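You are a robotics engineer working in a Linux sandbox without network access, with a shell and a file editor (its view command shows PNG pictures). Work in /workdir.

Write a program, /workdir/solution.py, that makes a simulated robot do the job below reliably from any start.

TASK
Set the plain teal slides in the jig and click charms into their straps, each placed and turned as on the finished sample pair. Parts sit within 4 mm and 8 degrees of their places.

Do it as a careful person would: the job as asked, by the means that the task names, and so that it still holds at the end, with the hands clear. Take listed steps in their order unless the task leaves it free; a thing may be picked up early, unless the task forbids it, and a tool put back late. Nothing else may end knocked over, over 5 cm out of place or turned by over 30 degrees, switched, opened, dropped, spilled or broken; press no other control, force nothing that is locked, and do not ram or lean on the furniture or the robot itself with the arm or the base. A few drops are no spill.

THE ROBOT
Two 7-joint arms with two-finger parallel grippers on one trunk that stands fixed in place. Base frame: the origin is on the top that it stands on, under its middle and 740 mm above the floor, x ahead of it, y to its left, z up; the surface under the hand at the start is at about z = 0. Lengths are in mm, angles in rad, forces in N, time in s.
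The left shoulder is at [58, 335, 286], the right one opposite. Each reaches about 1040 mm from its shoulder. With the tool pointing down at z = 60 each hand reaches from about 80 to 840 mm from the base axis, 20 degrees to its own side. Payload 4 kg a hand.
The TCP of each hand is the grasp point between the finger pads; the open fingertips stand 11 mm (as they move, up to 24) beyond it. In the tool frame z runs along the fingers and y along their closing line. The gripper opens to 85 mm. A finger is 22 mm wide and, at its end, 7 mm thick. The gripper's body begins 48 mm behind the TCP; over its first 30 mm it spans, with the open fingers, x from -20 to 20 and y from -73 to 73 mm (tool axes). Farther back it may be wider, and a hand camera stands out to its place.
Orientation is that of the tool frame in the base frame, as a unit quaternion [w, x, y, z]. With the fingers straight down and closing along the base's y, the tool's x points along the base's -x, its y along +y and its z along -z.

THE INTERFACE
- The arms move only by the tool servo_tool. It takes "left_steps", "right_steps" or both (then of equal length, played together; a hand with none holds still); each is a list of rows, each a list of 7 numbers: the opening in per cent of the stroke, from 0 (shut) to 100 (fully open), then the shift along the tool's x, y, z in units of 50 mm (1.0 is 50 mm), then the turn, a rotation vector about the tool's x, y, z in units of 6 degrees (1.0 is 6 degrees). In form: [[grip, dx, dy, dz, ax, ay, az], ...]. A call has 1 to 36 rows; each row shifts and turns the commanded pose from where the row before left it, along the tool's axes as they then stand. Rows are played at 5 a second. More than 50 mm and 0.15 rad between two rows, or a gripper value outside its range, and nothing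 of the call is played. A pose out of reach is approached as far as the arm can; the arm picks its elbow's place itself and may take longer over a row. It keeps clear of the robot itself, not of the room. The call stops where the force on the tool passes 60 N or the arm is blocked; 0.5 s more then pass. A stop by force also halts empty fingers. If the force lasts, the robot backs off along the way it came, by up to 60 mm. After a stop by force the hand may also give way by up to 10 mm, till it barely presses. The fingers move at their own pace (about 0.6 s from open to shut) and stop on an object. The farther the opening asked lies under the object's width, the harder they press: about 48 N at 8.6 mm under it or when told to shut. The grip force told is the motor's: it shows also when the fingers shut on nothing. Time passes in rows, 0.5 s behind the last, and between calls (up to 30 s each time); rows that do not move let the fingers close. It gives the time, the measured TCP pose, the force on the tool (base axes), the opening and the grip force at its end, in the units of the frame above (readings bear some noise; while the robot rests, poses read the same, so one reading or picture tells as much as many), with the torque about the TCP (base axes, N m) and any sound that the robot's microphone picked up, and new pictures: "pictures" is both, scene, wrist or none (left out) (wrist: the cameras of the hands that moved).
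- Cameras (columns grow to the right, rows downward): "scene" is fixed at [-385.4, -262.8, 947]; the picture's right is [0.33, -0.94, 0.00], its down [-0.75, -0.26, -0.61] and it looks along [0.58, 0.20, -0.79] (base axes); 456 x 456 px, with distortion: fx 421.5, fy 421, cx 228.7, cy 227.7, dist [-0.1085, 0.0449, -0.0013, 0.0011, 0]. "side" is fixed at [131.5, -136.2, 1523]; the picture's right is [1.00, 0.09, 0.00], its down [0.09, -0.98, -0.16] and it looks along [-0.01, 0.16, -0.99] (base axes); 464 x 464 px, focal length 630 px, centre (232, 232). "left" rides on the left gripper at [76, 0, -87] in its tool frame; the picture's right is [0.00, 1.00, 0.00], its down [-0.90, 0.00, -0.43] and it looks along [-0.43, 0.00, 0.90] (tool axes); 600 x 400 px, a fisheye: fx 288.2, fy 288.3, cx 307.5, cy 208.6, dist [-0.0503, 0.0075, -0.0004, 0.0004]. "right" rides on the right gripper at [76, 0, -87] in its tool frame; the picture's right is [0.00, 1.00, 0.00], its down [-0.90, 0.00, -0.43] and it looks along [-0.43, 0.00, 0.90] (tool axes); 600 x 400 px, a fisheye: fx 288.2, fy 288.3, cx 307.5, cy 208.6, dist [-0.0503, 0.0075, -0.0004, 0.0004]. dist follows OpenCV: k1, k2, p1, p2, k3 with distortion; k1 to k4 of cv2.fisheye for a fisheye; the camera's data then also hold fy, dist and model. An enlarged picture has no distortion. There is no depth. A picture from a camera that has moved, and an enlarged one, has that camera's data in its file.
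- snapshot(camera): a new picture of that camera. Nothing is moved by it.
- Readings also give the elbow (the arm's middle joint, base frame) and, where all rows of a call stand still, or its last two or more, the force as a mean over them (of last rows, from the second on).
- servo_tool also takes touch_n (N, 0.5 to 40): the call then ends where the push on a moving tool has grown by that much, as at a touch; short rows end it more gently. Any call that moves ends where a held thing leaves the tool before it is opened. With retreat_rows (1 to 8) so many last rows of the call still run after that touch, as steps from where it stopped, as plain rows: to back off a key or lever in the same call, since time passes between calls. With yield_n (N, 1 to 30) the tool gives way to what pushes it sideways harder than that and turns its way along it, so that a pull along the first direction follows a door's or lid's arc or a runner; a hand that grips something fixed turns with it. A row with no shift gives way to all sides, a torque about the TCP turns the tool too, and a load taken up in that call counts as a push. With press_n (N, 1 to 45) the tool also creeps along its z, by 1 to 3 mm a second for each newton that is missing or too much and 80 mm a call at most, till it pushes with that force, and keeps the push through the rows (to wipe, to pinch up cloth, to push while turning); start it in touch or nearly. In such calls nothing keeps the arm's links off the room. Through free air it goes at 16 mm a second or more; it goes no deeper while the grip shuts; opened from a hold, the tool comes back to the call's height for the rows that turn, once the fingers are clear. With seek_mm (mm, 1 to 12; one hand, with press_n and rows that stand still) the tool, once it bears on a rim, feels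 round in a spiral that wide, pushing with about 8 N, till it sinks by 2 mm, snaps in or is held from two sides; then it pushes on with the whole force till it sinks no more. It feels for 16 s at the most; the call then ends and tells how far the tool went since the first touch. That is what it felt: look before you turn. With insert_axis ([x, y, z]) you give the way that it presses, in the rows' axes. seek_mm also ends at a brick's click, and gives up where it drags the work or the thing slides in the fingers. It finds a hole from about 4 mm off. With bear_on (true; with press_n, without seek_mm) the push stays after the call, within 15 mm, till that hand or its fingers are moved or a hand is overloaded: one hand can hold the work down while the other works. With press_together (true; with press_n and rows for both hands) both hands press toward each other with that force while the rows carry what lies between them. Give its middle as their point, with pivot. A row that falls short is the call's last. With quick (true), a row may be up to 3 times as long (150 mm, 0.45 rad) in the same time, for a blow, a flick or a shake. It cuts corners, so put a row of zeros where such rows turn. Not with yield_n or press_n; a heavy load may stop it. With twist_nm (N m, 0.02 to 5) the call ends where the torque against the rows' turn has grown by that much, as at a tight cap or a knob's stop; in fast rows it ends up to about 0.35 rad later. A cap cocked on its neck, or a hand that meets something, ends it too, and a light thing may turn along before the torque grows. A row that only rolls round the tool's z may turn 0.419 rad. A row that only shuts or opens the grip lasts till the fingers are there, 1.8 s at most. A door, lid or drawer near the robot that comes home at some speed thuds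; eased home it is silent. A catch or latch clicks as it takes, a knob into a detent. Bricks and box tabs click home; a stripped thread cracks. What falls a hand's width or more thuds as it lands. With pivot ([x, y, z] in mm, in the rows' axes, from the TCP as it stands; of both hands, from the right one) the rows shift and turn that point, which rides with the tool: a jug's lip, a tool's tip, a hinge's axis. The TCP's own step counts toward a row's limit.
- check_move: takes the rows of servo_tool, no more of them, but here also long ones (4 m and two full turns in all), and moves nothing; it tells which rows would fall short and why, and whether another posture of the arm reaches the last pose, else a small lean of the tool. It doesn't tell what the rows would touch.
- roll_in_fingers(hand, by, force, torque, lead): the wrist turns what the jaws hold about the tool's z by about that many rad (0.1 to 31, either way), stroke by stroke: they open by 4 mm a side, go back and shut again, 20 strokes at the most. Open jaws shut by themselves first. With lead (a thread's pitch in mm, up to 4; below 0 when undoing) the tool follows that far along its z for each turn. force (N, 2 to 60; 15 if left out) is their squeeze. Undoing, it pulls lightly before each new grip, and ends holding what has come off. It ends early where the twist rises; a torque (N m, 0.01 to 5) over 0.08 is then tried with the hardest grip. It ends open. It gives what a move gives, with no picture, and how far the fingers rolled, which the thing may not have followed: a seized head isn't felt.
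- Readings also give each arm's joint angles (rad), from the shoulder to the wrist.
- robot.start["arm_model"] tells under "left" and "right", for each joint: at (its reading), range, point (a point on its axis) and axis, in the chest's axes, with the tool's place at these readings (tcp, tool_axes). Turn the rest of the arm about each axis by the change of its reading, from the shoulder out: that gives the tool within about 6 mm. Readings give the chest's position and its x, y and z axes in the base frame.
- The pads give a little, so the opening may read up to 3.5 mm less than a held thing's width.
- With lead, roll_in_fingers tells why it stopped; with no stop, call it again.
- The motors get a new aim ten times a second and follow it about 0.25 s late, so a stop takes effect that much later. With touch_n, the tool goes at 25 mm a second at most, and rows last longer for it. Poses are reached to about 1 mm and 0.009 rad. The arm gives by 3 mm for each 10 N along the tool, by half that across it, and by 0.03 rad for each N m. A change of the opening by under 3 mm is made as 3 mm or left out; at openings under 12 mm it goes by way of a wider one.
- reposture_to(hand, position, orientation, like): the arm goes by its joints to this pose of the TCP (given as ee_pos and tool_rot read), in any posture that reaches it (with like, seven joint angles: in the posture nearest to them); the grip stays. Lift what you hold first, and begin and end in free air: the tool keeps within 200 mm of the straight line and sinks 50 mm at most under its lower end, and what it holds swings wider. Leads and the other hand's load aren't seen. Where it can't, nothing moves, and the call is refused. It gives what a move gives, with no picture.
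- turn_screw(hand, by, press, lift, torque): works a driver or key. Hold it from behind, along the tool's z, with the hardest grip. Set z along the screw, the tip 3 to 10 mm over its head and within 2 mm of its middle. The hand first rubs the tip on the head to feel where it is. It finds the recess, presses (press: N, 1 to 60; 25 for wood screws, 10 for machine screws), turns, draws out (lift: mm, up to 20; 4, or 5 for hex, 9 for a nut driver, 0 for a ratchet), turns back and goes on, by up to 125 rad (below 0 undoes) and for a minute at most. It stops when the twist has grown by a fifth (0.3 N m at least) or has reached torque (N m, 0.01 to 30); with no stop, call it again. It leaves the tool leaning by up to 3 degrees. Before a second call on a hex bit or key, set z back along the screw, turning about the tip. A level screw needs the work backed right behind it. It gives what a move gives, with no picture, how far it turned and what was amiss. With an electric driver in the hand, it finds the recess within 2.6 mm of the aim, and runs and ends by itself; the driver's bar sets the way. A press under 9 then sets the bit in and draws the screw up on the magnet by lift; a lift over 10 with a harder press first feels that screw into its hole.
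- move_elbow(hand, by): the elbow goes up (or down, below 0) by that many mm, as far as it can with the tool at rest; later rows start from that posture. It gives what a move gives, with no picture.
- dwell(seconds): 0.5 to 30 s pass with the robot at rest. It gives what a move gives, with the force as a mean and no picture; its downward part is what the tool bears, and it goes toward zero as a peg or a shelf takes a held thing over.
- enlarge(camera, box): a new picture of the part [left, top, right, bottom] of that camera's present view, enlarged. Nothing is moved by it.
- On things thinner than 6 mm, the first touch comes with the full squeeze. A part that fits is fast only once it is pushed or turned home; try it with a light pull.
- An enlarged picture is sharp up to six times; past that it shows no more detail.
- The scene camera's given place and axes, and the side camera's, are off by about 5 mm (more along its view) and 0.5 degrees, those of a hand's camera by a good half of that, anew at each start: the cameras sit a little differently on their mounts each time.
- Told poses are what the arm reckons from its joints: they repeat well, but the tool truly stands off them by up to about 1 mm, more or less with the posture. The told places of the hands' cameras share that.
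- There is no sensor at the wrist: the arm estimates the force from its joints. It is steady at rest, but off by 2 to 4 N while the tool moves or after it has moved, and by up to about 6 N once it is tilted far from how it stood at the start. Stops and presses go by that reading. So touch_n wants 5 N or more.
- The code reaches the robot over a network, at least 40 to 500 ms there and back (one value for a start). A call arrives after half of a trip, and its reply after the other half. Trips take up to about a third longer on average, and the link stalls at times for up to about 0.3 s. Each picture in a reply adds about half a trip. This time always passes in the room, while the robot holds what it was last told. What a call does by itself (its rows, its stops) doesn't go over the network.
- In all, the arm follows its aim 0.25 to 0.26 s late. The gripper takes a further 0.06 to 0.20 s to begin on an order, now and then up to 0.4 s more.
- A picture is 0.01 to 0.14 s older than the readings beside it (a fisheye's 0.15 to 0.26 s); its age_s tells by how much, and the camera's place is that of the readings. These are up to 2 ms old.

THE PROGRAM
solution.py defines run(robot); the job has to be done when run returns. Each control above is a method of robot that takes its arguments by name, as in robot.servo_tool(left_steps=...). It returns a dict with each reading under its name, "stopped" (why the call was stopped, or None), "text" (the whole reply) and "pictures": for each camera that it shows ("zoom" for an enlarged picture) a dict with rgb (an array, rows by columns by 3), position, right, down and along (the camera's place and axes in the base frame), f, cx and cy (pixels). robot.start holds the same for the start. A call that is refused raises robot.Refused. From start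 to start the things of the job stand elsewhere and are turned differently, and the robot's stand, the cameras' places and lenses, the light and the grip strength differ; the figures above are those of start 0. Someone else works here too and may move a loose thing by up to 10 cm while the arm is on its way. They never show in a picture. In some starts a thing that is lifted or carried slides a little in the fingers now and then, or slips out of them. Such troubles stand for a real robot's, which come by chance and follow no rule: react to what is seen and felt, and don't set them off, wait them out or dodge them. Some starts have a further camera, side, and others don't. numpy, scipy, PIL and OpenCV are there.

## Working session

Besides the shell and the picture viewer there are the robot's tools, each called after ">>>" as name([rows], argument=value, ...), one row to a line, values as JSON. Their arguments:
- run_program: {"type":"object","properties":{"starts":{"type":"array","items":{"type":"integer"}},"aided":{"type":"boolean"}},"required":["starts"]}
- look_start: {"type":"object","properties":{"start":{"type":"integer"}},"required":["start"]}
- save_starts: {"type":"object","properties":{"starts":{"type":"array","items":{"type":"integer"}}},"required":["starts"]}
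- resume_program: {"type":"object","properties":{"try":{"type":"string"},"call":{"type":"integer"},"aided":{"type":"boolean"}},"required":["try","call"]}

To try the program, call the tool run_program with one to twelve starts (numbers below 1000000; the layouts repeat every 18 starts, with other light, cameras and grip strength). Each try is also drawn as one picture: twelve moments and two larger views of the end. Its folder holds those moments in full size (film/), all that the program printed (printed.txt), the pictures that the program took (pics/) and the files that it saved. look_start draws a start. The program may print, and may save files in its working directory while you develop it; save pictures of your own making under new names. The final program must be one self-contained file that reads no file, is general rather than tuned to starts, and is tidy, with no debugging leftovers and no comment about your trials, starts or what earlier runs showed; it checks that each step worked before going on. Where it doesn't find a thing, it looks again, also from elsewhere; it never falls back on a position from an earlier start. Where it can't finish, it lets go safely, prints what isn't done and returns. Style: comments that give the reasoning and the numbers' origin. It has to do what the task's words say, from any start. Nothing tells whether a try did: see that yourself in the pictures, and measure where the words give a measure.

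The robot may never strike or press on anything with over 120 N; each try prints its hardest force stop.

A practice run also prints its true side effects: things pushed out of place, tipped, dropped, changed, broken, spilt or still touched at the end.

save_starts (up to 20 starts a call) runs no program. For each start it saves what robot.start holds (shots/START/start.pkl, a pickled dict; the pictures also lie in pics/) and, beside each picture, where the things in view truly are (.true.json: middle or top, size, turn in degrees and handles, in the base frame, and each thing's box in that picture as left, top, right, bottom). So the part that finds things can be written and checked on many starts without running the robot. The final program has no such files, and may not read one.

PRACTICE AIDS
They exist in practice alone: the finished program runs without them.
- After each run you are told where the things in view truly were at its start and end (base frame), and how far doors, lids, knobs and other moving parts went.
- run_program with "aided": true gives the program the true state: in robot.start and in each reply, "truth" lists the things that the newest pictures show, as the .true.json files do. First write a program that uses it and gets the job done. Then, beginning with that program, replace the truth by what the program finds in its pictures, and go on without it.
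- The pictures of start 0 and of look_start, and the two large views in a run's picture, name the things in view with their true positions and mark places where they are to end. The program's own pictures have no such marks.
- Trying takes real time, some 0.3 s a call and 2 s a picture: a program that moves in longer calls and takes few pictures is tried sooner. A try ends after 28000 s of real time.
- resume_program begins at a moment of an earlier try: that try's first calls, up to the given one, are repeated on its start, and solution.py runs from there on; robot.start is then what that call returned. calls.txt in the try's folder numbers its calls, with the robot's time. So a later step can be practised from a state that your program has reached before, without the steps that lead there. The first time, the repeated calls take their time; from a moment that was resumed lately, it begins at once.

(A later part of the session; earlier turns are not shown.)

```bash
cd /workdir && cat dev/p5_things.py dev/p6_survey.py
```

```text
# ---------------------------------------------------------------------------------------------
# The things of the job: their bulk, and the edges that they show
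# ---------------------------------------------------------------------------------------------

MAT = 3.0       # thickness of the mat under the sample pair


def rectangle(x, y):
    return np.array([(x, y), (-x, y), (-x, -y), (x, -y)])


def rings(centres, radius):
    return edges_of([at_height(circle(radius), 0) + centre for centre in centres], 0.8)


class Charm(Solid):
    STANDOFF = 32.0     # from this far back the camera sees it between the fingertips
    SQUEEZE = 0.0       # the opening that is asked for to hold it

    def __init__(self, shape, pose):
        super().__init__(pose, (-13, -13, -PEG), (13, 13, HEAD + EMBLEM))
        self.shape, self.skin = shape, shape.skin
        self.distance, self.edges = shape.distance, shape.edges
        self.name = f"{shape.name} charm"


class Slide(Solid):
    FEET = {1: "LEFT", -1: "RIGHT"}     # by side: the sign of y in the jig's frame
    FOOTBED, LIP = 21.0, 28.0
    STANDOFF = 60.0     # the fingertips stop above the strap, wherever that may have been moved
    SQUEEZE = 46.0      # the foam gives, and then presses back with 7 to 12 N
    RINGS = rings(HOLES - EZ, HOLE_RADIUS)      # the holes' borders show a little under the top
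    STRAP = edges_of([at_height([(x, -28), (x, 28)], STRAP_TOP - 1) for x in STRAP_ENDS], 2, closed=False)

    def __init__(self, pose, side=1, finished=False):
        super().__init__(pose, (-108, -44, 0), (108, 44, STRAP_TOP))
        self.side, self.finished, self.name = side, finished, f"{self.FEET[side].lower()} slide"
        self.squash = 1.0       # a grip on the strap shortens it by this factor
        self.sole, heading = along(FOOT.border(SOLE) * (1, side), 3)
        self.outward = unit(heading[:, ::-1] * (side, -side))
        self.skin = np.vstack([at_height(self.sole[::4], z) for z in (0, self.LIP)])

    def distance(self, points):
        inward = FOOT.distance(points[:, :2] * (1, self.side)) - SOLE
        top = np.where(inward < -12, self.FOOTBED, self.LIP)
        strap = box_distance(points, (STRAP_ENDS[0], -44, 0), (STRAP_ENDS[1], 44, STRAP_TOP))
        return np.minimum(np.maximum(inward, points[:, 2] - top), strap)

    def edges(self, view, pose):
        """The sole's outline is its rounded lip, or its foot where the wall faces the camera."""
        eye = carry(inv(pose), view.eye[None])[0]
        facing = np.sum(self.outward * (eye[:2] - self.sole), 1) > 0
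        sole = np.column_stack([self.sole, np.where(facing, 5, 23),
                                at_height(self.outward[:, ::-1] * (-1, 1), 0)])
        x_at_strap = sole[:, 0] + (eye[0] - sole[:, 0]) * (STRAP_TOP - sole[:, 2]) / (eye[2] - sole[:, 2])
        spans = np.sort([sole[:, 0], x_at_strap], 0)
        shown = (spans[1] < STRAP_ENDS[0] - 5) | (spans[0] > STRAP_ENDS[1] + 5)
        e = np.vstack([self.RINGS, self.STRAP, sole[shown]])
        e[:, 0] += (1 - self.squash) * (np.mean(STRAP_ENDS) - e[:, 0])
        return e

    def read_foot(self, view):
        """The side, from the word printed across the heel (32 by 8 mm); None if there is none."""
        place = at_height(grid(np.arange(-74, -91, -0.25), np.arange(21, -21, -0.25)), self.FOOTBED)
        ink = -view.colours(carry(self.pose, place).reshape(68, -1, 3))[..., 1]
        ink -= cv2.GaussianBlur(ink, (0, 0), 10)

        def likeness(word):
            letters = cv2.putText(np.zeros((120, 400), np.uint8), word, (10, 90), 0, 3, 255, 11)
            x, y, w, h = cv2.boundingRect(letters)
            letters = cv2.resize(letters[y:y + h, x:x + w], (128, 32), interpolation=cv2.INTER_AREA)
            return cv2.matchTemplate(ink, letters.astype(np.float32), cv2.TM_CCOEFF_NORMED).max()

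        # The right word gives about 0.8, the other one less than 0.3.
        return next((side for side, word in self.FEET.items() if likeness(word) > 0.55), None)


class Jig(Solid):
    """A 9 mm board with a 5 mm rim round each pocket; x towards the toes."""

    TOP, RIM_TOP, RIM_WIDTH, POCKET = 9.0, 14.0, 7.0, 53.0

    def __init__(self, pose):
        super().__init__(pose, (-122, -120, 0), (122, 120, self.RIM_TOP))

    def rims(self, level):
        return [at_height((FOOT.border(level) + (0, self.POCKET)) * (1, side), self.RIM_TOP - 1)
                for side in Slide.FEET]

    def edges(self, *_):
        """The edges are bevelled, so they show a little inside the bulk."""
        return edges_of([at_height(rectangle(121.3, 119.3), self.TOP), *self.rims(-0.7), *self.rims(-7.3)], 4)

    def pocket(self, side):
        return self.pose @ shift(0, side * self.POCKET, self.TOP)

    def distance(self, points):
        xy = np.column_stack([points[:, 0], np.abs(points[:, 1]) - self.POCKET])
        rim = np.abs(FOOT.distance(xy) + self.RIM_WIDTH / 2) - self.RIM_WIDTH / 2
        return np.minimum(box_distance(points, self.low, (*self.high[:2], self.TOP)),
                          np.maximum(rim, points[:, 2] - self.RIM_TOP))


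class Rack(Solid):
    """A block with ten holes, in which a charm stands upright."""

    TOP = 14.0
    HOLES = at_height(grid(np.arange(-100, 101, 50), (-25, 25)), TOP)
    RINGS = rings(HOLES, 3.6)

    def __init__(self, pose):
        super().__init__(pose, (-128, -55, 0), (128, 55, self.TOP))
        self.taken = np.zeros(len(self.HOLES), bool)    # holes that had a charm at first sight

    def edges(self, *_):
        return np.vstack([edges_of([at_height(rectangle(*self.high[:2]), self.TOP)], 4), self.RINGS])


class Sign(Solid):
    """A tent card.  Only its red word stands out, so this covers it facing either way."""

    def __init__(self, pose):
        super().__init__(pose, (-86, -52, 0), (86, 52, 95))

    def distance(self, points):
        slope = 0.94 * (np.abs(points[:, 1]) - self.high[1]) + 0.34 * points[:, 2]
        return np.maximum(super().distance(points), slope)


# ---------------------------------------------------------------------------------------------
# Finding things.  Colour and size suggest a place; a close look then has to confirm it.
# ---------------------------------------------------------------------------------------------

FINE, COARSE = 2, 4     # mm a cell, on the maps for charms and for larger things


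def colour(hue=(-60, 300), saturation=(0, 1), brightness=(0.3, 9)):
    """A test for a range of colours, as View.hsv gives them."""
    return lambda *hsv: np.all([(low <= c) & (c <= high) for c, (low, high)
                                in zip(hsv, (hue, saturation, brightness))], 0)


TABLE = colour(saturation=(0, 0.25), brightness=(0.55, 9))


def flower_like(hue, saturation, brightness):
    """A flower has just the table's colour.  Its yellow eye tells it best; else the shadow round it."""
    def around(image, radius):
        return np.array([np.roll(image, by, (0, 1)) for by in np.round(circle(radius / FINE, n=12)).astype(int)])

    white = TABLE(hue, saturation, brightness)
    eye = colour((20, 55), (0.5, 1), (0.45, 9))(hue, saturation, brightness) & (around(white, 7.5).mean(0) > 0.9)
    shadow = around(cv2.erode(brightness, np.ones((3, 3))), 12)
    depth = np.minimum(np.median(around(brightness, 6), 0) - np.sort(shadow, 0)[-3],
                       np.median(around(brightness, 20) - shadow, 0))
    shaded = np.clip(depth / 0.15, 0, 0.85) * (cv2.blur(np.float32(saturation < 0.25), (7, 7)) > 0.9)
    return cv2.dilate(np.maximum(eye, shaded * (around(white, 6).mean(0) > 0.9)), np.ones((5, 5)))


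# How a thing looks from above: the colour, size and height of what stands out, the score that
# it usually gets, and how far that part is at least from any other thing.
Cue = namedtuple("Cue", "name test size z usual room")
CUES = {cue.name: cue for cue in (
    Cue("jig", colour((25, 46), (0.22, 0.56)), (244, 240), Jig.TOP, 0.75, 40),
    Cue("rack", colour(saturation=(0, 0.3), brightness=(0.22, 0.6)), (256, 110), Rack.TOP, 0.9, 40),
    Cue("slide", colour((150, 200), (0.28, 1)), (216, 84), 30, 0.65, 25),
    Cue("sign", colour((-25, 15), (0.15, 1), (0.4, 9)), (124, 24), 68, 0.58, 40),
    Cue("heart", colour((-12, 9), (0.58, 1), (0.42, 9)), (16, 16), 10, 0.55, 3),
    Cue("flower", flower_like, (10, 10), 12, 1.0, 3),
    Cue("star", colour((36, 60), (0.56, 1)), (16, 16), 10, 0.4, 3),
    Cue("fish", colour((10, 29), (0.58, 1)), (14, 14), 10, 0.7, 3))}


@lru_cache(maxsize=None)
def matches(view, cue):
    """Rows [x, y, z, yaw, score], the best first.

    The score is the share of the cue's colour inside its size, less the share round it.
    """
    cell = FINE if cue.name in SHAPES else COARSE
    xs, ys = np.arange(-100, 900, cell), np.arange(-900, 900, cell)
    places = at_height(grid(xs, ys), cue.z)
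    mask = cue.test(*view.hsv(places.reshape(len(xs), -1, 3))).astype(np.float32)
    half = np.array(cue.size) / 2
    n = int((norm(half) + 12) / cell)
    offsets = grid(*[np.arange(-n, n + 1) * cell] * 2)
    yaws, scores = rad(np.arange(0, 180, 6) if cell == COARSE else [0]), []
    for yaw in yaws:
        d = box_distance(offsets @ turn(EZ, yaw)[:2, :2], -half, half).reshape(2 * n + 1, -1)
        inside, around = d <= 0, (d > 3) & (d < 12)
        scores.append(cv2.filter2D(mask, -1, inside / inside.sum() - around / around.sum()).ravel())
    rows = np.column_stack([places, yaws[np.argmax(scores, 0)], np.max(scores, 0) / cue.usual])
    rows = rows[rows[:, 4] > 0.25]
    return rows[np.argsort(-rows[:, 4])[:3000]]


# A close view may show no table to measure colours against, so these ranges allow for a cast.
BODIES = {"heart": colour((-18, 10), (0.45, 1), (0, 1)), "flower": colour(saturation=(0, 0.4), brightness=(0, 1)),
          "star": colour((33, 64), (0.45, 1), (0, 1)), "fish": colour((10, 33), (0.45, 1), (0, 1))}
EYE = colour((20, 62), (0.4, 1), (0, 1))


def coloured(shape, pose, view):
    """Whether a view shows a charm's colour inside its outline, and a flower's eye on its face."""
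    def share(test, points):
        return test(*view.hsv(carry(pose, points)[None], white=255)).mean()

    facing = unit(view.eye - pos(pose)) @ pose[:3, 2] > 0.3
    if shape.name == "flower" and facing and share(EYE, shape.face(0.2)) < 0.5:
        return False
    return share(BODIES[shape.name], shape.face(0.75) - MIDDLE) > 0.5


class Missing(Trouble):
    """A thing was looked for everywhere in vain."""


class Survey:
    """Looks for things with the hand cameras, and enters them in the room."""

    # Looks that together cover what the hands can reach; each shows 400 mm of the table.
    TILES = at_height(grid((110, 400, 690), np.arange(-600, 601, 300)), 0)

    def __init__(self, room, hands):
        self.room, self.hands = room, hands
        self.bases = []     # things that a charm may lie on; the jig comes first
        self.start_afresh()

    def start_afresh(self):
        """Once a thing has moved, the old pictures mislead."""
        self.views, self.refuted, self.tiles = [], {}, {}
        matches.cache_clear()

    def make_way(self, hand):
        for other in self.hands:
            if other is not hand and not other.load:
                other.park()

    def look(self, point, radius, distance, count=1, others=()):
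        """Pictures of a ball from as many directions, by the hand that has it easier."""
        def effort(hand):
            return abs(norm((point - hand.arm.shoulder)[:2]) - 400) + 120 * hand.parked

        for hand in sorted(self.hands, key=effort):
            with suppress(Trouble):
                self.make_way(hand)
                views = []
                for _ in range(count):
                    views.append(hand.inspect(point, radius, distance, [*others, *views]))
                return views
        raise Trouble("neither hand can look at a place")

    def scan(self, point, radius, distance, others=()):
        """A wide look that is kept for the search.  It also shows where the table is bare."""
        view, = self.look(point, radius, distance, others=others)
        self.views.append(view)
        self.room.set_free(TABLE(*view.hsv(Room.CELLS)))
        return view

    def unexplained(self, view, cue, rows):
        """The matches that no known thing accounts for, and their lines of sight from the top down."""
        sight = (view.eye - rows[:, :3]) / (view.eye[2] - cue.z)
        rays = rows[:, None, :3] + sight[:, None] * (np.arange(100, 9, -5) - cue.z)[:, None]
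        bases = self.bases if cue.name in SHAPES else self.bases[:1] if cue.name == "slide" else ()
        free = self.room.distance(rays, (*self.hands, *bases)).min(1) > cue.room if len(rows) else []
        return rows[free], rays[free]

    def suggest(self, cue, least, near, reach):
        """The best match in any view that is still open, as a point and a yaw; or None."""
        best, score = None, least
        for view in self.views:
            rows = matches(view, cue)
            rows = rows[(rows[:, 4] > score) & (norm(rows[:, :2] - near[:2]) < reach)]
            for point in self.refuted.setdefault(cue, []):
                rows = rows[norm(rows[:, :2] - point[:2]) > max(14, cue.size[0] / 2)]
            rows, rays = self.unexplained(view, cue, rows)
            if len(rows):
                point, (yaw, score) = rows[0, :3], rows[0, 3:]
                for base in self.bases if cue.name in SHAPES else ():   # it may lie on one of these
                    if (d := base.distance_to(rays[0])).min() < 1:
                        point = max(point, rays[0, np.argmax(d < 7)], key=lambda p: p[2])
                best = point, yaw
        return best

    def find(self, name, confirm, near):
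        """Looks about until confirm(point, yaw) accepts a suggestion, and returns what that gives.

        It takes the nearest tiles one by one, less choosy with each, and then the first of them
        again from other directions.
        """
        cue, order = CUES[name], np.argsort(norm(self.TILES - near))
        for step, tile in enumerate([*order[:9], *order[:4], None]):
            for _ in range(2 if step < 3 else 1):
                if spot := self.suggest(cue, max(0.35, 0.75 - 0.08 * step), near, 470 + 20 * step):
                    with suppress(Trouble):
                        return confirm(*spot)
                    self.refuted[cue].append(spot[0])
            if step == 8:
                self.refuted[cue] = []
            taken = self.tiles.setdefault(tile, [])
            if tile is not None and len(taken) <= step // 9:
                with suppress(Trouble):
                    taken.append(self.scan(self.TILES[tile], 200, 450, taken))
        raise Missing(f"no {name} is to be seen")

    def closer(self, name, point, others=()):
        """A close look at a large thing, and the best match in it."""
        cue = CUES[name]
        radius = max(140, norm(np.array(cue.size)) / 2 + 25)
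        view = self.scan(point, radius, 2.2 * radius, others)
        rows = matches(view, cue)
        rows, _ = self.unexplained(view, cue, rows[norm(rows[:, :2] - point[:2]) < cue.size[0] / 2])
        if not len(rows):
            raise Trouble(f"no {name} there")
        return view, rows[0]

    def fit_flat(self, name, edges, point, others=()):
        """The poses in which a large thing may stand there, on the table or on the jig."""
        view, match = self.closer(name, point, others)
        on_jig = name == "slide" and self.bases[0].distance_to(match[None, :3] * (1, 1, 0)) < 1
        return view, search_flat(edges, view, match[:3], Jig.TOP if on_jig else 0)

    def jig_at(self, point, _):
        """Other work has a jig too, but this one's rims are white."""
        jig = Jig(np.eye(4))
        view, ((jig.pose, share), *_) = self.fit_flat("jig", jig.edges, point)
        _, saturation, brightness = view.hsv(carry(jig.pose, np.array(jig.rims(-jig.RIM_WIDTH / 2))))
        if share < 0.6 or np.median(saturation) > 0.25 or np.median(brightness) < 0.55:
            raise Trouble("not the jig")
        self.bases.append(jig)
        return self.room.add(jig)

    def rack_at(self, point, _):
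        rack = Rack(np.eye(4))
        view, ((rack.pose, share), *_) = self.fit_flat("rack", rack.edges, point)
        if share < 0.5 or not view.shows(carry(rack.pose, rack.edges()[:, :3])).all():
            raise Trouble("not the rack")
        heads = carry(rack.pose, rack.HOLES + HEAD * EZ)[:, None] + at_height(circle(6), 0)
        _, saturation, brightness = view.hsv(heads)
        rack.taken = np.mean((saturation > 0.35) | (brightness > 0.75), 1) > 0.4
        self.bases.append(rack)
        return self.room.add(rack)

    def slide_at(self, point, _):
        """A slide is known by the word on its heel; a finished one has charms over its holes."""
        views = []
        for _ in range(2):      # a steep look may hide the word behind the strap or the lip
            view, fits = self.fit_flat("slide", Slide(np.eye(4)).edges, point, views)
            views.append(view)
            for pose, _ in fits:
                if side := Slide(pose).read_foot(view):
                    heads = carry(pose, HOLES + HEAD * EZ)[:, None] + at_height(circle(6), 0)
                    return self.room.add(Slide(pose, side, CUES["slide"].test(*view.hsv(heads)).mean() < 0.4))
        raise Trouble("not a slide")

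    def sign_at(self, point, _):
        """The red word has to be on white, and to show at the same place from two directions."""
        view, first = self.closer("sign", point)
        _, second = self.closer("sign", first[:3], [view])
        sign = Sign(flat_pose(*(first[:2] + second[:2]) / 2, 0, first[3]))
        _, saturation, _ = view.hsv(carry(sign.pose, at_height(along(rectangle(72, 20), 4)[0], first[2]))[None])
        note("sign", first, second, np.median(saturation))
        if norm(first[:2] - second[:2]) > 15 or np.median(saturation) > 0.2:
            raise Trouble("not the sign")
        return self.room.add(sign)

    def settle(self, shape, pose, views):
        """Moves a charm along the views until it rests on something; None if it can't be there.

        Two views tell its distance to about 2.5 mm.  The table's height is known to 0.5 mm, and
        the other things to 1.5 mm; a peg may be in one of their holes.
        """
        steps = np.arange(-5, 5.1, 0.5)
        poses = moved(pose, np.outer(steps, unit(sum(view.eye - pos(pose) for view in views))))
        skin = carry(poses, shape.skin)
        table, things = skin[..., 2].min(1) / 0.5, self.room.distance(skin, self.hands) / 1.5
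        sunk = np.minimum(table, things[:, shape.skin[:, 2] >= 0].min(1)).clip(max=0)
        afloat = np.minimum(table, things.min(1)).clip(min=0)
        cost = sunk ** 2 + afloat ** 2 + (steps / 2.5) ** 2
        cost[self.room.distance(carry(poses, MIDDLE[None]), self.hands)[:, 0] < 2] = np.inf     # known already
        return poses[np.argmin(cost)] if cost.min() < 6 else None

    def charm_at(self, shape, point, _):
        """Two close views give a charm's pose; colour puts its middle up to 12 mm off."""
        views, best, least = self.look(point, 32, 225, 2), None, 0.55      # chance gives up to 0.5
        for centre in point + at_height([(0, 0), *circle(9, n=5)], 0):
            for pose, share in search_charm(shape, views, centre):
                if share > least and all(coloured(shape, pose, view) for view in views):
                    if (pose := self.settle(shape, pose, views)) is not None:
                        best, least = pose, share
            if least > 0.75:
                break
        note("charm", shape.name, point, round(least, 2), *(() if best is None else (pos(best), best[:3, 2])))
        if best is None:
            raise Trouble(f"no {shape.name} there")
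        return self.room.add(Charm(shape, best))

    def look_at_strap(self, slide):
        return self.look(carry(slide.pose, HOLES).mean(0), 46, 200, 2)

    def read_sample(self, sample):
        """For each hole: the charm's shape, and its pose on the slide."""
        views, charms = self.look_at_strap(sample), []
        for point in carry(sample.pose, HOLES + MIDDLE + MAT * EZ):
            share, charm = max(((share, Charm(shape, pose)) for shape in SHAPES.values()
                                for pose, share in search_charm(shape, views, point, upright=True)),
                               key=lambda fit: fit[0])
            note("sample", charm, round(share, 2), pos(charm.pose), deg(yaw_of(charm.pose)).round(1))
            if share < 0.5:
                raise Trouble("a charm on the sample can't be made out")
            charms.append(charm)
        # The row of its charms tells the slide's turn better than its outline does.
        places = np.array([pos(self.room.add(charm).pose) for charm in charms])
        (xx, xy), (yx, yy) = (HOLES - HOLES.mean(0)).T[:2] @ places[:, :2]
        yaw = np.arctan2(xy - yx, xx + yy)
        return [(charm.shape, flat_pose(*hole, yaw_of(charm.pose) - yaw)) for charm, hole in zip(charms, HOLES)]
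```

```bash
cd /workdir && cat dev/p7_plan.py
```

```text
# ---------------------------------------------------------------------------------------------
# Planning how to hold a charm
# ---------------------------------------------------------------------------------------------

LIFT = 30.0         # things are lifted straight up by this much, which frees a peg and clears a rim
FLIPS = np.array([np.eye(4), flat_pose(0, 0, 0, np.pi)])    # the camera on either side

# A way to move a thing: the tool's pose in the thing's frame, the thing's width there and how much
# less the fingers may shut to, and the thing's poses on the way.
Hold = namedtuple("Hold", "score hand pose width give places")


@lru_cache(maxsize=None)
def finger_skin(width):
    """Balls of no size on the space that the fingers sweep when they close on that width."""
    boxes = gripper_boxes(width)[:4] + np.array([[[0, 0, 0], [0, SPARE / 2, 0]],
                                                 [[0, -SPARE / 2, 0], [0, 0, 0]]] * 2)
    return at_height(np.vstack([box_skin(*box, 4.5) for box in boxes]), 0)


class Grip:
    """One way of taking a charm, with all the places that the pads may have on it.

    R is the tool's attitude in the charm's frame.  contacts are the lines that the pads touch,
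    each that long.  margin tells for each pose how far it may be off: 2 mm of every line must be
    well inside the pad, whose tip is rounded over its last millimetre.
    """

    PLACES = grid(np.arange(-10.0, 11), np.arange(0.0, 13))     # across the pad, and from its tip

    def __init__(self, R, width, contacts, length, flaw=0.0, give=3.5):
        centre = contacts.mean((0, 1))
        across, depth = self.PLACES.T[:, :, None, None]
        x, _, z = np.moveaxis((contacts - centre) @ R, -1, 0)
        inside = np.minimum(PAD_HALF - np.abs(x + across), depth - z - 1)
        self.margin = np.clip(inside / 2.5, 0, 1).mean(-1).min(-1) * length - 2
        offsets = np.column_stack([self.PLACES[:, 0], 0 * self.margin, fingertip(width) - self.PLACES[:, 1]])
        self.poses = pose_of(R, centre - offsets @ R.T)
        self.R, self.width, self.flaw, self.give = R, width, flaw, give


def rolled(closing, rolls):
    """Tool attitudes that close along a line in the head's plane; roll 0 faces the charm."""
    return turn(closing, rad(rolls)) @ np.column_stack([np.cross(closing, -EZ), closing, -EZ])


def head_grips(shape, most_roll):
    for angle, half in shape.grips.items():
        closing, across = turn(EZ, rad(angle)).T[:2]
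        u, v = shape.rim @ closing[:2], shape.rim @ across[:2]
        touched = min((v[u > u.max() - 0.1], v[u < u.min() + 0.1]), key=np.ptp)
        centre = closing * (u.max() + u.min()) / 2 + across * (touched.max() + touched.min()) / 2
        contacts = np.array([np.linspace(0, HEAD * EZ, 12) + centre + s * half * across for s in (-1, 1)])
        for R in rolled(closing, np.arange(-most_roll, most_roll + 1, 15)):
            yield Grip(R, np.ptp(u), contacts, HEAD, flaw=0.5 * (half == 0))


def peg_grips(pose):
    """Grips that leave the head free for the other hand; one closing line is level."""
    level = unit(np.cross(rot(pose)[2], EZ) + 1e-3 * EX)
    contacts = np.linspace(0, (2 - PEG) * EZ, 12)[None]
    for closing in turn(EZ, rad(np.arange(0, 180, 15))) @ level:
        for R in rolled(closing, [90, 105, 120, 135, 150, -90, -105, -120, -135, -150]):
            grip = Grip(R, 2 * PEG_RADIUS, contacts, PEG - 1.5)
            pads = grid(*gripper_boxes(grip.width)[0].T)
            grip.margin = np.minimum(grip.margin, -carry(grip.poses, pads)[..., 2].max(1))
            yield grip


def pinches(charm):
    """Grips from above on whatever sticks out, good enough to carry a charm out of a corner.

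    The farther the two touched points are out of line, the more it will turn as the pads shut.
    """
    for R in rot(charm.pose).T @ turn(EZ, rad(np.arange(0, 180, 10))) @ DOWN:
        across, closing, down = R.T
        u = (charm.skin - MIDDLE) @ closing
        skew = np.cross(charm.skin[u > u.max() - 0.4].mean(0) - charm.skin[u < u.min() + 0.4].mean(0), closing)
        contacts = MIDDLE + closing * (u.max() + u.min()) / 2 + circle(4, n=12) @ np.array([across, down])
        for lean in turn(closing, rad([0, 20, -20, 40, -40])):
            yield Grip(lean @ R, np.ptp(u), contacts[None], 5, flaw=norm(skew) / 8, give=np.ptp(u) - 4)


class Planner:
    """Finds holds that leave room for the fingers and that an arm can reach."""

    LEAST = 0.5     # mm of margin: the tool comes to rest about this far off its aim
    AMPLE = 2.0     # more margin than this gains nothing

    def __init__(self, room, hands):
        self.room, self.hands = room, hands
        self.rng, self.whim = np.random.default_rng(0), 0.0    # after a failure, choices vary

    def margins(self, grip, place, margin, without):
        """The margins that are left when the charm is at that place."""
        left = np.full(len(margin), -1.0)
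        kept = np.flatnonzero(margin > self.LEAST)
        if (rot(place) @ grip.R)[2, 2] < -0.6:      # leaning farther, the hand meets the table
            skin = finger_skin(round(grip.width))
            for balls in (skin[skin[:, 2] == skin[:, 2].max()][::5], skin):     # few points first
                if len(kept):
                    free = self.room.clearance(carry_balls(place @ grip.poses[kept], balls), without, self.AMPLE)
                    kept, free = kept[free > self.LEAST], free[free > self.LEAST]
            if len(kept):
                left[kept] = np.minimum(margin[kept], free)
        return left

    def holds(self, charm, grips, *stops):
        """Holds that suit one of the places at each stop, the best first."""
        without, found = (charm, *self.hands), []
        for grip in grips:
            ways = [(grip.margin, ())]
            for stop in stops:
                ways = [(self.margins(grip, place, margin, without), (*places, place))
                        for margin, places in ways for place in stop]
                ways = [way for way in ways if way[0].max() > self.LEAST]
            for (margin, places), flip in product(ways, FLIPS):
                i = np.argmax(np.minimum(margin, self.AMPLE) + 0.1 * grip.margin
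                              - 0.02 * np.abs(grip.PLACES[:, 0]))
                score = min(margin[i], self.AMPLE) - grip.flaw
                found.append(Hold(score, None, grip.poses[i] @ flip, grip.width, grip.give, places))
        return self.feasible(found, charm)

    def feasible(self, found, thing):
        """Those holds that have room and are in reach, each with its hand; the best first."""
        roomy, ways_in, holds = [], [], []
        for hold in found:
            tools = np.array(hold.places) @ hold.pose
            way_in = np.concatenate([tools, tools @ shift(0, 0, -thing.STANDOFF)])
            skin = carry_balls(way_in, gripper_skin(round(hold.width + SPARE)))
            if self.room.clearance(skin, (thing, *self.hands), 1.0).min() > 0:
                lean = np.arccos(np.clip(-tools[:, 2, 2], -1, 1)).sum()
                roomy.append(hold._replace(score=hold.score - 0.7 * lean))
                ways_in.append(np.concatenate([way_in, moved(tools, LIFT * EZ)]))
        for hand in self.hands if roomy else ():
            q, slack = hand.postures(np.concatenate(ways_in), self.hands)
            q, slack = q.reshape(len(roomy), -1, 7), slack.reshape(len(roomy), -1).min(1)
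            cost = (2.5 * np.maximum(0.4 - slack, 0) + 0.02 * np.abs(q[:, 0] - hand.q).sum(1)
                    + 0.03 * np.ptp(q, axis=1).sum(1) + self.whim * self.rng.random(len(roomy)))
            holds += [hold._replace(score=hold.score - c, hand=hand)
                      for hold, c, free in zip(roomy, cost, slack) if free > 0.08]
        return sorted(holds, key=lambda hold: -hold.score)

    def slide_holds(self, slide, places, bare):
        """A bare slide is taken by the strap's two edges, near its middle and clear of the rims.

        That would squeeze the charms, so with these it is taken across the sole behind the strap.
        """
        if bare:
            leans = from_rotvec(rad(grid(np.arange(-35, 36, 7), (0, -8, 8), [0]))) @ turn(EZ, np.pi / 2)
            point, width = (np.mean(STRAP_ENDS), 0, STRAP_TOP - 2), STROKE - SPARE
        else:
            leans = from_rotvec(rad(grid((0, -8, 8), np.arange(-40, 11, 10), [0])))
            point, width = (-45, slide.side, Slide.LIP + 1), 70
        grips = (pose_of(leans @ DOWN, point)[:, None] @ FLIPS).reshape(-1, 4, 4)
        return self.feasible([Hold(0, None, grip, width, width - 40, places) for grip in grips], slide)

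    def meeting(self, charm, give, take):
        """A pose of the charm at which two hands can hold it at once, or None.

        The hands lean evenly from both sides.  A hold on the thin peg is the least sure one, so
        they meet near the charm and low over the table, where a drop does no harm.
        """
        skins = [gripper_skin(round(hold.width + SPARE)) for hold in (give, take)]
        way_in = inv(give.pose) @ take.pose @ shift(0, 0, 1) @ pose_of(p=np.outer((0, 0.5, 1), -charm.STANDOFF * EZ))
        points = carry(way_in, skins[1][:, :3]).reshape(-1, 3)
        if np.min(gripper_distance(points, give.width + SPARE) - 3 * np.tile(skins[1][:, 3], 3)) < 0.5:
            return None
        down = unit(give.pose[:3, 2] + take.pose[:3, 2])
        upright = turn(np.cross(down, -EZ) + 1e-6 * EX, np.arccos(-down[2]))
        spots = grid(np.arange(200, 560, 80), np.arange(-480, 481, 80), (60, 110))
        below = self.room.clearance(at_height(spots * (1, 1, 0) + 70 * EZ, 0)[:, None], (charm, *self.hands), 50.0)
        spots = spots[below > 45]
        poses = pose_of((turn(EZ, np.arange(12) * np.pi / 6) @ upright)[:, None], spots).reshape(-1, 4, 4)
        cost = pos(poses)[:, 2] / 100 + norm(pos(poses) - pos(charm.pose)) / 250
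        cost, links = cost + self.whim * self.rng.random(len(poses)), []
        for hold in (give, take):
            q, slack = hold.hand.arm.posture(poses @ hold.pose)
            cost += np.where(slack > 0.15, 2 * np.maximum(0.6 - slack, 0), np.inf)
            links.append(hold.hand.arm.links(q))
        a, b = links[0][:, :, None], links[1][:, None]
        cost[(norm(a[..., :3] - b[..., :3]) - a[..., 3] - b[..., 3]).min((1, 2)) < 60] = np.inf
        for i in np.argsort(cost)[:min(40, np.isfinite(cost).sum())]:
            if all(self.room.clearance(carry_balls(poses[i] @ hold.pose, skin), (charm, *self.hands)) > 15
                   and self.room.clearance(arm[i], (charm, *hold.hand.stand, *self.hands)) > 15
                   for hold, skin, arm in zip((give, take), skins, links)):
                return poses[i]
        return None

    def handover(self, charm, goals):
        """One hand's hold on the peg, the other's on the head, and where they meet; or None."""
        gives = self.holds(charm, peg_grips(charm.pose), [charm.pose])
        takes = self.holds(charm, head_grips(charm.shape, 0), goals) if gives else []
        pairs = [(give, take) for give in gives for take in takes if give.hand is not take.hand]
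        for give, take in sorted(pairs, key=lambda pair: -pair[0].score - pair[1].score)[:60]:
            meeting = self.meeting(charm, give, take)
            if meeting is not None:
                return give, take, meeting
        return None
```

```bash
cd /workdir && cat dev/p8_job.py
```

```text
# ---------------------------------------------------------------------------------------------
# The job
# ---------------------------------------------------------------------------------------------

class Socket:
    """A hole in a plain slide, with the charm that the sample has there."""

    def __init__(self, slides, side, shape, place):
        self.slides, self.side, self.shape, self.clicked = slides, side, shape, False
        self.places = place @ flat_pose(0, 0, 0, np.arange(shape.symmetry) * 2 * np.pi / shape.symmetry)
        self.name = f"the {shape.name} charm on the {Slide.FEET[side].lower()} slide"

    @property
    def goals(self):
        return self.slides[self.side].pose @ self.places

    def offset(self, pose):
        """How far a charm is from its place here, in mm and in degrees."""
        off = inv(self.goals) @ pose
        return norm(pos(off[0])), deg(norm(rotvec(rot(off))).min())

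    def distance_to(self, points, far):
        """Once filled it counts as a solid, which goes wherever its slide goes."""
        if self.side not in self.slides:
            return np.full(len(points), float(far))
        return Charm(self.shape, self.goals[0]).distance_to(points, far)


class Job:
    ATTEMPTS = 6
    PROUD = 1.2     # a peg drops into the strap until the head is this far above it
    LEVEL = (3, 3, 0.01), (1e-4, 1e-4, 0.02)    # how far a thing that stands flat may be off

    def __init__(self, robot):
        self.link, self.room = Link(robot), Room()
        self.hands = [Hand(self.link, self.room, name) for name in ("left", "right")]
        self.survey, self.planner = Survey(self.room, self.hands), Planner(self.room, self.hands)
        self.jig = self.rack = None
        self.slides, self.samples, self.seated = {}, {}, set()      # by side
        self.charms, self.sockets = [], []      # the charms are those that are still loose
        self.subject = None     # the thing that is being handled
        self.last_seen = None   # where a thing was that has to be looked for again

    # ---- knowing where things are

    def look_round(self):
        survey = self.survey
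        for hand in self.hands:
            hand.park()
        for hand in self.hands:
            hand.calibrate()
        ahead = np.array([330.0, 0, 0])
        survey.scan(ahead, 400, 480)
        self.jig = survey.find("jig", survey.jig_at, ahead)
        middle = pos(self.jig.pose)
        while len(self.slides) + len(self.samples) < 4:
            self.find_slide(middle)
        with suppress(Trouble):     # the job can be done without these two
            self.rack = survey.find("rack", survey.rack_at, middle)
        with suppress(Trouble):
            survey.find("sign", survey.sign_at, pos(self.samples[-1].pose))
        for side, sample in self.samples.items():
            self.sockets += [Socket(self.slides, side, *item) for item in survey.read_sample(sample)]
            self.room.add(Solid(sample.pose, (-118, -69, 0), (118, 69, MAT)))
        # Wide shapes go in first, while the fingers have room on the strap.
        self.sockets.sort(key=lambda socket: list(SHAPES).index(socket.shape.name))
        for shape in SHAPES.values():
            with suppress(Trouble):
                self.find_charms(shape, middle)
        if self.rack:
            for hole in carry(self.rack.pose, Rack.HOLES[self.rack.taken]):
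                if self.room.distance(hole[None] + MIDDLE, (self.rack,)) > 0:
                    self.room.add(Rod(hole, hole + (HEAD + 1) * EZ, 15))    # a charm for other work

    def find_slide(self, near):
        slide = self.survey.find("slide", self.survey.slide_at, near)
        (self.samples if slide.finished and slide.side not in self.samples else self.slides)[slide.side] = slide
        note("slide", slide.side, slide.finished, pos(slide.pose), deg(yaw_of(slide.pose)))

    def loose(self, shape):
        return [charm for charm in self.charms if charm.shape is shape]

    def find_charms(self, shape, near):
        """Finds as many of a shape as the open holes ask for."""
        while len(self.loose(shape)) < sum(s.shape is shape and not s.clicked for s in self.sockets):
            self.charms.append(self.survey.find(shape.name, partial(self.survey.charm_at, shape), near))

    def forget(self, thing):
        """A thing that slipped, toppled or was moved has to be found anew."""
        self.last_seen, self.subject = pos(thing.pose) * (1, 1, 0), None
        for known in (self.room.solids, self.survey.bases, self.charms):
            if thing in known:
                known.remove(thing)
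        if isinstance(thing, Slide):
            del self.slides[thing.side]
            self.seated.discard(thing.side)

    def look_again(self):
        """Looks round where the lost thing was, farther than the 100 mm that it may have been moved."""
        near = pos(self.jig.pose) if self.last_seen is None else self.last_seen
        self.last_seen = None
        self.survey.start_afresh()
        with suppress(Trouble):
            self.survey.scan(near, 170, 380)
        return near

    def refit(self, view, thing, doubt, edges=None):
        """Corrects a thing's pose by one picture; False if it isn't there."""
        # Charms and holes have crisp edges; the rounded ones of the larger things are less sure.
        reaches = (3, 2, 1.2, 0.7, 0.6) if isinstance(thing, Charm) or edges is not None else (6, 4, 2.5, 1.5, 1.5)

        def visible(_, pose):
            e = thing.edges(view, pose) if edges is None else edges
            points = carry(pose, e[:, :3])
            sight = points[:, None] + unit(view.eye - points)[:, None] * np.arange(1.5, 90, 2.5)[:, None]
            return e[view.shows(points) & (self.room.distance(sight, (thing,), 5.0).min(1) > 0.4)]

        if len(visible(view, thing.pose)) < 20:     # hidden: what was known has to do
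            note("refit", thing, "hidden")
            return True
        pose, share = thing.pose, 0.0
        for tries, aside in enumerate([(0, 0), *circle(2.8, n=6)]):     # a fit may lock on to the wrong edges
            start = moved(thing.pose, rot(view.pose)[:, :2] @ aside)
            fit = fit_pose(visible, [view], start, reaches, doubt, thing.pose)
            if fit[1] > share + 0.03:
                pose, share = fit
            if share > 0.8:
                break
        # One picture tells distance poorly, to about 1.5 mm: trust only what goes beyond that.
        if isinstance(thing, Charm):
            ray = unit(pos(pose) - view.eye)
            pose = moved(pose, -ray * np.clip(0.7 * ray @ (pos(pose) - pos(thing.pose)), -1.5, 1.5))
        note("refit", thing, pos(pose) - pos(thing.pose), deg(rotvec(rot(pose) @ rot(thing.pose).T)), round(share, 2), len(visible(view, pose)), tries)
        keep(view, visible(view, pose), pose)
        if share > 0.5:
            thing.pose = pose
        return share > 0.5

    def confirm(self, hand, thing):
        """Makes sure that a charm or a slide is where it is thought to be, and how exactly."""
        if isinstance(thing, Charm):
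            there = self.refit(hand.look(carry(thing.pose, MIDDLE[None])[0], 24), thing, (2, 0.3))
        else:
            there = self.refit(hand.look(carry(thing.pose, HOLES).mean(0), 70), thing, (4, 0.05))
        if not there:
            raise Trouble(f"the {thing.name} is not where it was")
        if hand.load is thing:
            hand.grasp = inv(hand.pose) @ thing.pose

    # ---- handling

    def take(self, hold, thing):
        hand, self.subject = hold.hand, thing
        hand.width = hold.width
        note("take", thing, hand.name, round(hold.score, 2), "lean", deg(np.arccos(-0.99999 * (thing.pose @ hold.pose)[2, 2])).round(), "width", round(hold.width, 1))
        self.survey.make_way(hand)
        hand.set_opening(hold.width + SPARE)
        hand.travel(thing.pose @ hold.pose @ shift(0, 0, -thing.STANDOFF))
        self.confirm(hand, thing)
        goal = thing.pose @ hold.pose
        hand.go_straight(goal @ shift(0, 0, -thing.STANDOFF / 2))
        if (short := hand.feel_to(goal)) > 2.5:
            raise Trouble(f"the fingers met something {short:.1f} mm short of the {thing.name}")
        hand.set_opening(thing.SQUEEZE)
        note("shut", short, hand.gap, hand.read("gripper_force"))
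        if not (hand.holding and hold.width - hold.give < hand.gap < hold.width + 3.5):
            raise Trouble(f"the fingers shut to {hand.gap:.1f} mm on the {thing.name}")
        hand.load, hand.grasp = thing, inv(hand.pose) @ thing.pose

    def pick_up(self, hold, thing):
        """Takes a thing and lifts it; returns where it was."""
        self.take(hold, thing)
        place = thing.pose
        hold.hand.go_straight(moved(hold.hand.pose, LIFT * EZ), step=10)
        return place

    def release(self, hand):
        back = shift(0, 0, -hand.load.STANDOFF)
        hand.let_go()
        hand.go_straight(hand.pose @ back, step=12)

    def set_down(self, hand):
        """Lays what a hand holds on another free part of the table, in easy reach of both arms."""
        thing = hand.load
        skin = carry(thing.pose, thing.skin) - pos(thing.pose)
        spots = grid(np.arange(140, 600, 30), np.arange(-600, 601, 30), [0.0])
        room = self.room.distance(spots, (thing, *self.hands), 200.0) - norm(skin[:, :2]).max()
        way = norm((spots - pos(thing.pose))[:, :2])
        strain = sum(np.abs(norm((spots - other.arm.shoulder)[:, :2]) - 450) for other in self.hands)
        cost = np.where((room > 20) & (way > 100), (way + strain) / 400 - np.minimum(room, 75) / 20, np.inf)
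        for i in np.argsort(cost)[:12]:
            poses = pose_of(turn(EZ, np.arange(8) * np.pi / 4) @ rot(thing.pose), spots[i] - skin[:, 2].min() * EZ)
            tools = moved(poses @ inv(hand.grasp), 20 * EZ)
            q, slack = hand.postures(tools)
            good = (slack > 0.1) & (hand.clearance(tools) > 12)
            if good.any():
                with suppress(Trouble):
                    hand.travel(tools[good][np.argmin(np.abs(q[good] - hand.q).sum(1))])
                    break
        hand.feel_to(moved(hand.pose, -EZ * (carry(thing.pose, thing.skin)[:, 2].min() + 1)))
        self.release(hand)
        self.forget(thing)

    # ---- the slides

    def misfit(self, slide):
        """A slide's pose in its pocket.  One picture shows both, so the camera's errors cancel."""
        self.subject = slide
        view, = self.survey.look(pos(slide.pose) + Slide.LIP * EZ, 135, 300)
        if not (self.refit(view, slide, self.LEVEL) and self.refit(view, self.jig, self.LEVEL)):
            raise Trouble(f"the {slide.name} is not to be seen in its pocket")
        self.subject = None
        off = inv(self.jig.pocket(slide.side)) @ slide.pose
        note("misfit", slide, pos(off), deg(yaw_of(off)), "abs", pos(slide.pose), pos(self.jig.pose))
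        return off

    def move_slide(self, slide, pocket, off):
        """Takes a slide to its pocket, or shifts it there by its misfit; True if it went down into it."""
        bare = not any(socket.clicked for socket in self.sockets if socket.side == slide.side)
        holds = (self.planner.slide_holds(slide, (slide.pose, pocket), bare)
                 or self.planner.slide_holds(slide, (slide.pose,), bare))
        if not holds:
            raise Trouble(f"no hand reaches the {slide.name}")
        hand, start = holds[0].hand, self.pick_up(holds[0], slide)
        if len(holds[0].places) == 1:       # the other hand has to finish this
            self.set_down(hand)
            return False
        goal = pocket if off is None else flat_pose(*pos(start)[:2], Jig.TOP, yaw_of(start)) @ inv(off)
        hand.travel(moved(goal, LIFT * EZ) @ inv(hand.grasp))
        slide.squash = hand.gap / np.ptp(STRAP_ENDS) if bare else 1.0
        self.confirm(hand, slide)
        slide.squash = 1.0
        tool = goal @ inv(hand.grasp)
        hand.go_straight(moved(tool, 9 * EZ), step=10)
        short = hand.feel_to(moved(tool, -3 * EZ))
        note("seat short", short)
        self.release(hand)
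        slide.pose, self.subject = goal, None
        return short < 5.5      # on the rim it stands 5 mm higher

    def seat(self, side):
        """Sets a slide in its pocket.  That has some play, so a look has to find it in the middle."""
        down, marks = True, np.vstack([HOLES, np.zeros(3)])
        for allowed in (2, 2, 2.3, 2.6, 3, 3):      # mm of the 4 that the job allows
            while side not in self.slides:
                self.find_slide(self.look_again())
            slide, pocket, off = self.slides[side], self.jig.pocket(side), None
            if norm(carry(slide.pose, marks) - carry(pocket, marks)).max() < 12:
                off = self.misfit(slide)
                if down and norm(carry(off, marks) - marks).max() < allowed:
                    self.seated.add(side)
                    if slide not in self.survey.bases:
                        self.survey.bases.append(slide)
                    return
            down = self.move_slide(slide, pocket, off)
        raise Trouble(f"the {Slide.FEET[side].lower()} slide won't sit in its pocket")

    # ---- the charms

    def insert(self, hand, base, goal):
        """Stands the held charm in a hole of a strap or of the rack."""
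        charm, place = hand.load, inv(base.pose) @ goal
        hand.travel(moved(goal, LIFT * EZ) @ inv(hand.grasp))
        self.confirm(hand, charm)
        view = hand.look(pos(goal), 52)
        if not self.refit(view, base, self.LEVEL, base.RINGS):
            self.seated.discard(getattr(base, "side", None))
            raise Trouble("the hole is not where it was")
        # The peg's tip finds the hole from 1.5 mm off.  A miss is likeliest along the line of sight.
        sight = unit((pos(goal) - view.eye) * (1, 1, 0))
        for aside in [np.zeros(3), *(turn(EZ, rad([0, 180, 60, 240, 120, 300])) @ sight * 2.4)]:
            tool = moved(base.pose @ place, aside) @ inv(hand.grasp)
            hand.go_straight(moved(tool, (PEG + 4) * EZ), step=10)
            short = hand.feel_to(tool)
            note("insert short", short, hand.read("force"), aside)
            if short < PEG - 3:
                break
            hand.go_straight(moved(hand.pose, 6 * EZ))
        else:
            raise Trouble(f"the {charm.name} missed its hole")
        self.release(hand)
        charm.pose = moved(base.pose @ place, EZ * self.PROUD * (base is not self.rack))
        self.confirm(hand, charm)
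        self.subject = None

    def rack_places(self):
        """Upright poses in the rack's roomiest holes."""
        if not self.rack:
            return []
        holes = carry(self.rack.pose, Rack.HOLES)
        room = self.room.distance(holes + 30 * EZ, (self.rack, *self.hands), 90.0)
        free = self.room.distance(holes + MIDDLE, (self.rack, *self.hands)) > 20
        best = [i for i in np.argsort(-room) if free[i]][:3]
        return list(pose_of(turn(EZ, np.arange(8) * np.pi / 4)[:, None], holes[best]).reshape(-1, 4, 4))

    def in_rack(self, charm):
        return charm.pose[2, 2] > 0.95 and norm(carry(self.rack.pose, Rack.HOLES) - pos(charm.pose)).min() < 4

    def hand_over(self, charm, give, take, meeting):
        self.pick_up(give, charm)
        give.hand.travel(meeting @ inv(give.hand.grasp))
        self.take(take, charm)
        self.release(give.hand)
        give.hand.park()

    def bring(self, socket, charms):
        """Takes one of these charms to the socket, or else a step nearer to it."""
        planner, shape = self.planner, socket.shape
        targets = [(self.slides[socket.side], socket.goals), (self.rack, self.rack_places())]

        def best(options):
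            return max(options, key=lambda option: option[0].score, default=None)

        for base, goals in targets:
            loose = [c for c in charms if base is not self.rack or not self.in_rack(c)]
            if option := best((hold, c) for c in loose for hold in planner.holds(c, head_grips(shape, 45), [c.pose], goals)[:1]):
                hold, charm = option
                note("plan: direct to", base)
                self.pick_up(hold, charm)
                return self.insert(hold.hand, base, hold.places[1])
        for (base, goals), charm in product(targets, charms):
            if plan := planner.handover(charm, goals):
                note("plan: handover to", base)
                self.hand_over(charm, *plan)
                return self.insert(plan[1].hand, base, plan[1].places[0])
        if option := best((hold, c) for c in charms for hold in planner.holds(c, pinches(c), [c.pose])[:1]):
            note("plan: relocate")
            self.pick_up(*option)
            return self.set_down(option[0].hand)
        self.survey.scan(pos(charms[0].pose), 240, 450)     # bare table beside it may give the hand more room
        raise Trouble(f"the fingers find no room round the {shape.name} charm")

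    def press(self, charm):
        """Pushes a charm home with shut fingertips, by steps, until it snaps."""
        level = pose_of(p=carry(charm.pose, (HEAD + EMBLEM) * EZ[None])[0])
        tools = pose_of(turn(EZ, np.arange(12) * np.pi / 6) @ DOWN, fingertip(0) * EZ)
        holds = self.planner.feasible([Hold(0, None, tool, 0, 0, [moved(level, 3 * EZ)]) for tool in tools], charm)
        if not holds:
            raise Trouble(f"no hand can press the {charm.name}")
        hold = max(holds, key=lambda hold: hold.score - min(1, hold.hand.error(level @ hold.pose) / 200))
        hand, touch, snaps, self.subject = hold.hand, level @ hold.pose, self.link.snaps, charm
        self.survey.make_way(hand)
        hand.width = 0.0
        hand.set_opening(0)
        hand.travel(moved(touch, 12 * EZ))
        hand.feel_to(moved(touch, -3 * EZ))
        for force in (20, 28, 36, 45):      # push fits take 5 to 45 N
            if self.link.snaps == snaps:
                hand.play(hand.aim[None], rest=5, press_n=force)
                note("press", force, (pos(hand.pose) - pos(touch)).round(1), hand.read("force"), self.link.snaps - snaps)
        # The aim has crept on below the tool, so part of the way back only takes up the slack.
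        hand.play(straight(hand.aim, moved(hand.aim, 50 * EZ), 10), rest=1)
        if self.link.snaps == snaps:
            raise Trouble(f"the {charm.name} did not click")
        self.subject = None

    def fill(self, socket):
        for _ in range(12):
            if socket.side not in self.seated:
                self.seat(socket.side)
            if self.last_seen is not None or not self.loose(socket.shape):
                with suppress(Missing) if self.loose(socket.shape) else nullcontext():
                    self.find_charms(socket.shape, self.look_again())
            charms = self.loose(socket.shape)
            near = [charm for charm in charms if socket.offset(charm.pose)[0] < 20]
            if near:
                distance, angle = socket.offset(near[0].pose)
                note("offset", round(distance, 1), round(angle, 1))
                if distance < 3.5 and angle < 5:
                    self.press(near[0])
                    self.charms.remove(near[0])
                    self.room.solids[self.room.solids.index(near[0])] = socket
                    socket.clicked = True
                    return
            self.bring(socket, near or charms)
        raise Trouble(f"{socket.name} won't sit right")

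    # ---- the whole

    def recover(self):
        """After a mishap: nothing stays in the hands, and nothing is taken for known."""
        for hand in sorted(self.hands, key=lambda hand: hand.load is not None):
            with suppress(Trouble):
                if hand.load and hand.holding:
                    self.set_down(hand)
            with suppress(Trouble):
                if not hand.parked and hand.clearance(hand.pose[None])[0] < 15:
                    hand.let_go()
                    hand.go_straight(hand.pose @ shift(0, 0, -45))
            hand.load = None
        if self.subject:
            self.forget(self.subject)

    def persist(self, step, *arguments):
        for attempt in range(self.ATTEMPTS):
            self.planner.whim = 0.6 * attempt
            try:
                return step(*arguments)
            except Trouble as trouble:
                print(f"Setback: {trouble}.")
                self.recover()
                if isinstance(trouble, Missing):
                    return

    def check(self, side):
        """Looks at a finished slide; returns what is wrong with it."""
        views, faults = self.survey.look_at_strap(self.slides[side]), []
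        for socket in self.sockets:
            if socket.side == side and socket.clicked:
                goal = socket.goals[0]
                pose, share = max(search_charm(socket.shape, views, pos(goal) + MIDDLE, upright=True),
                                  key=lambda fit: fit[1])
                angle = deg(wrap(yaw_of(pose) - yaw_of(goal), 2 * np.pi / socket.shape.symmetry))
                note("check", socket.shape.name, pos(pose) - pos(goal), round(angle, 1), round(share, 2))
                if share < 0.5 or abs(angle) > 8:
                    faults.append(f"{socket.name} is not as on the sample")
        return faults

    def work(self):
        """Does what can be done, and returns what is left."""
        self.look_round()
        # The nearer slide goes first, so that the other one need not be carried over it.
        sides = sorted(self.slides, key=lambda side: norm(pos(self.slides[side].pose) - pos(self.jig.pose)))
        for side in sides:
            self.persist(self.seat, side)
        for socket in self.sockets * 2:     # what fails at first may succeed once other charms are gone
            if not socket.clicked:
                note("=====", socket.name)
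                self.persist(self.fill, socket)
        self.seated.clear()     # the pegs may have nudged the slides
        for side in sides:
            self.persist(self.seat, side)
        return ([f"the {Slide.FEET[side].lower()} slide is not in the jig" for side in sides if side not in self.seated]
                + [f"{socket.name} is not clicked in" for socket in self.sockets if not socket.clicked]
                + [fault for side in self.seated for fault in self.check(side)])


def run(robot):
    job = Job(robot)
    try:
        left = job.work()
    except Trouble as trouble:
        left = [f"the job was broken off, as {trouble}"]
    job.recover()
    for hand in job.hands:
        with suppress(Trouble):
            hand.park()
    print("Not done: " + "; ".join(left) + "." if left else "Both slides are finished.")
```

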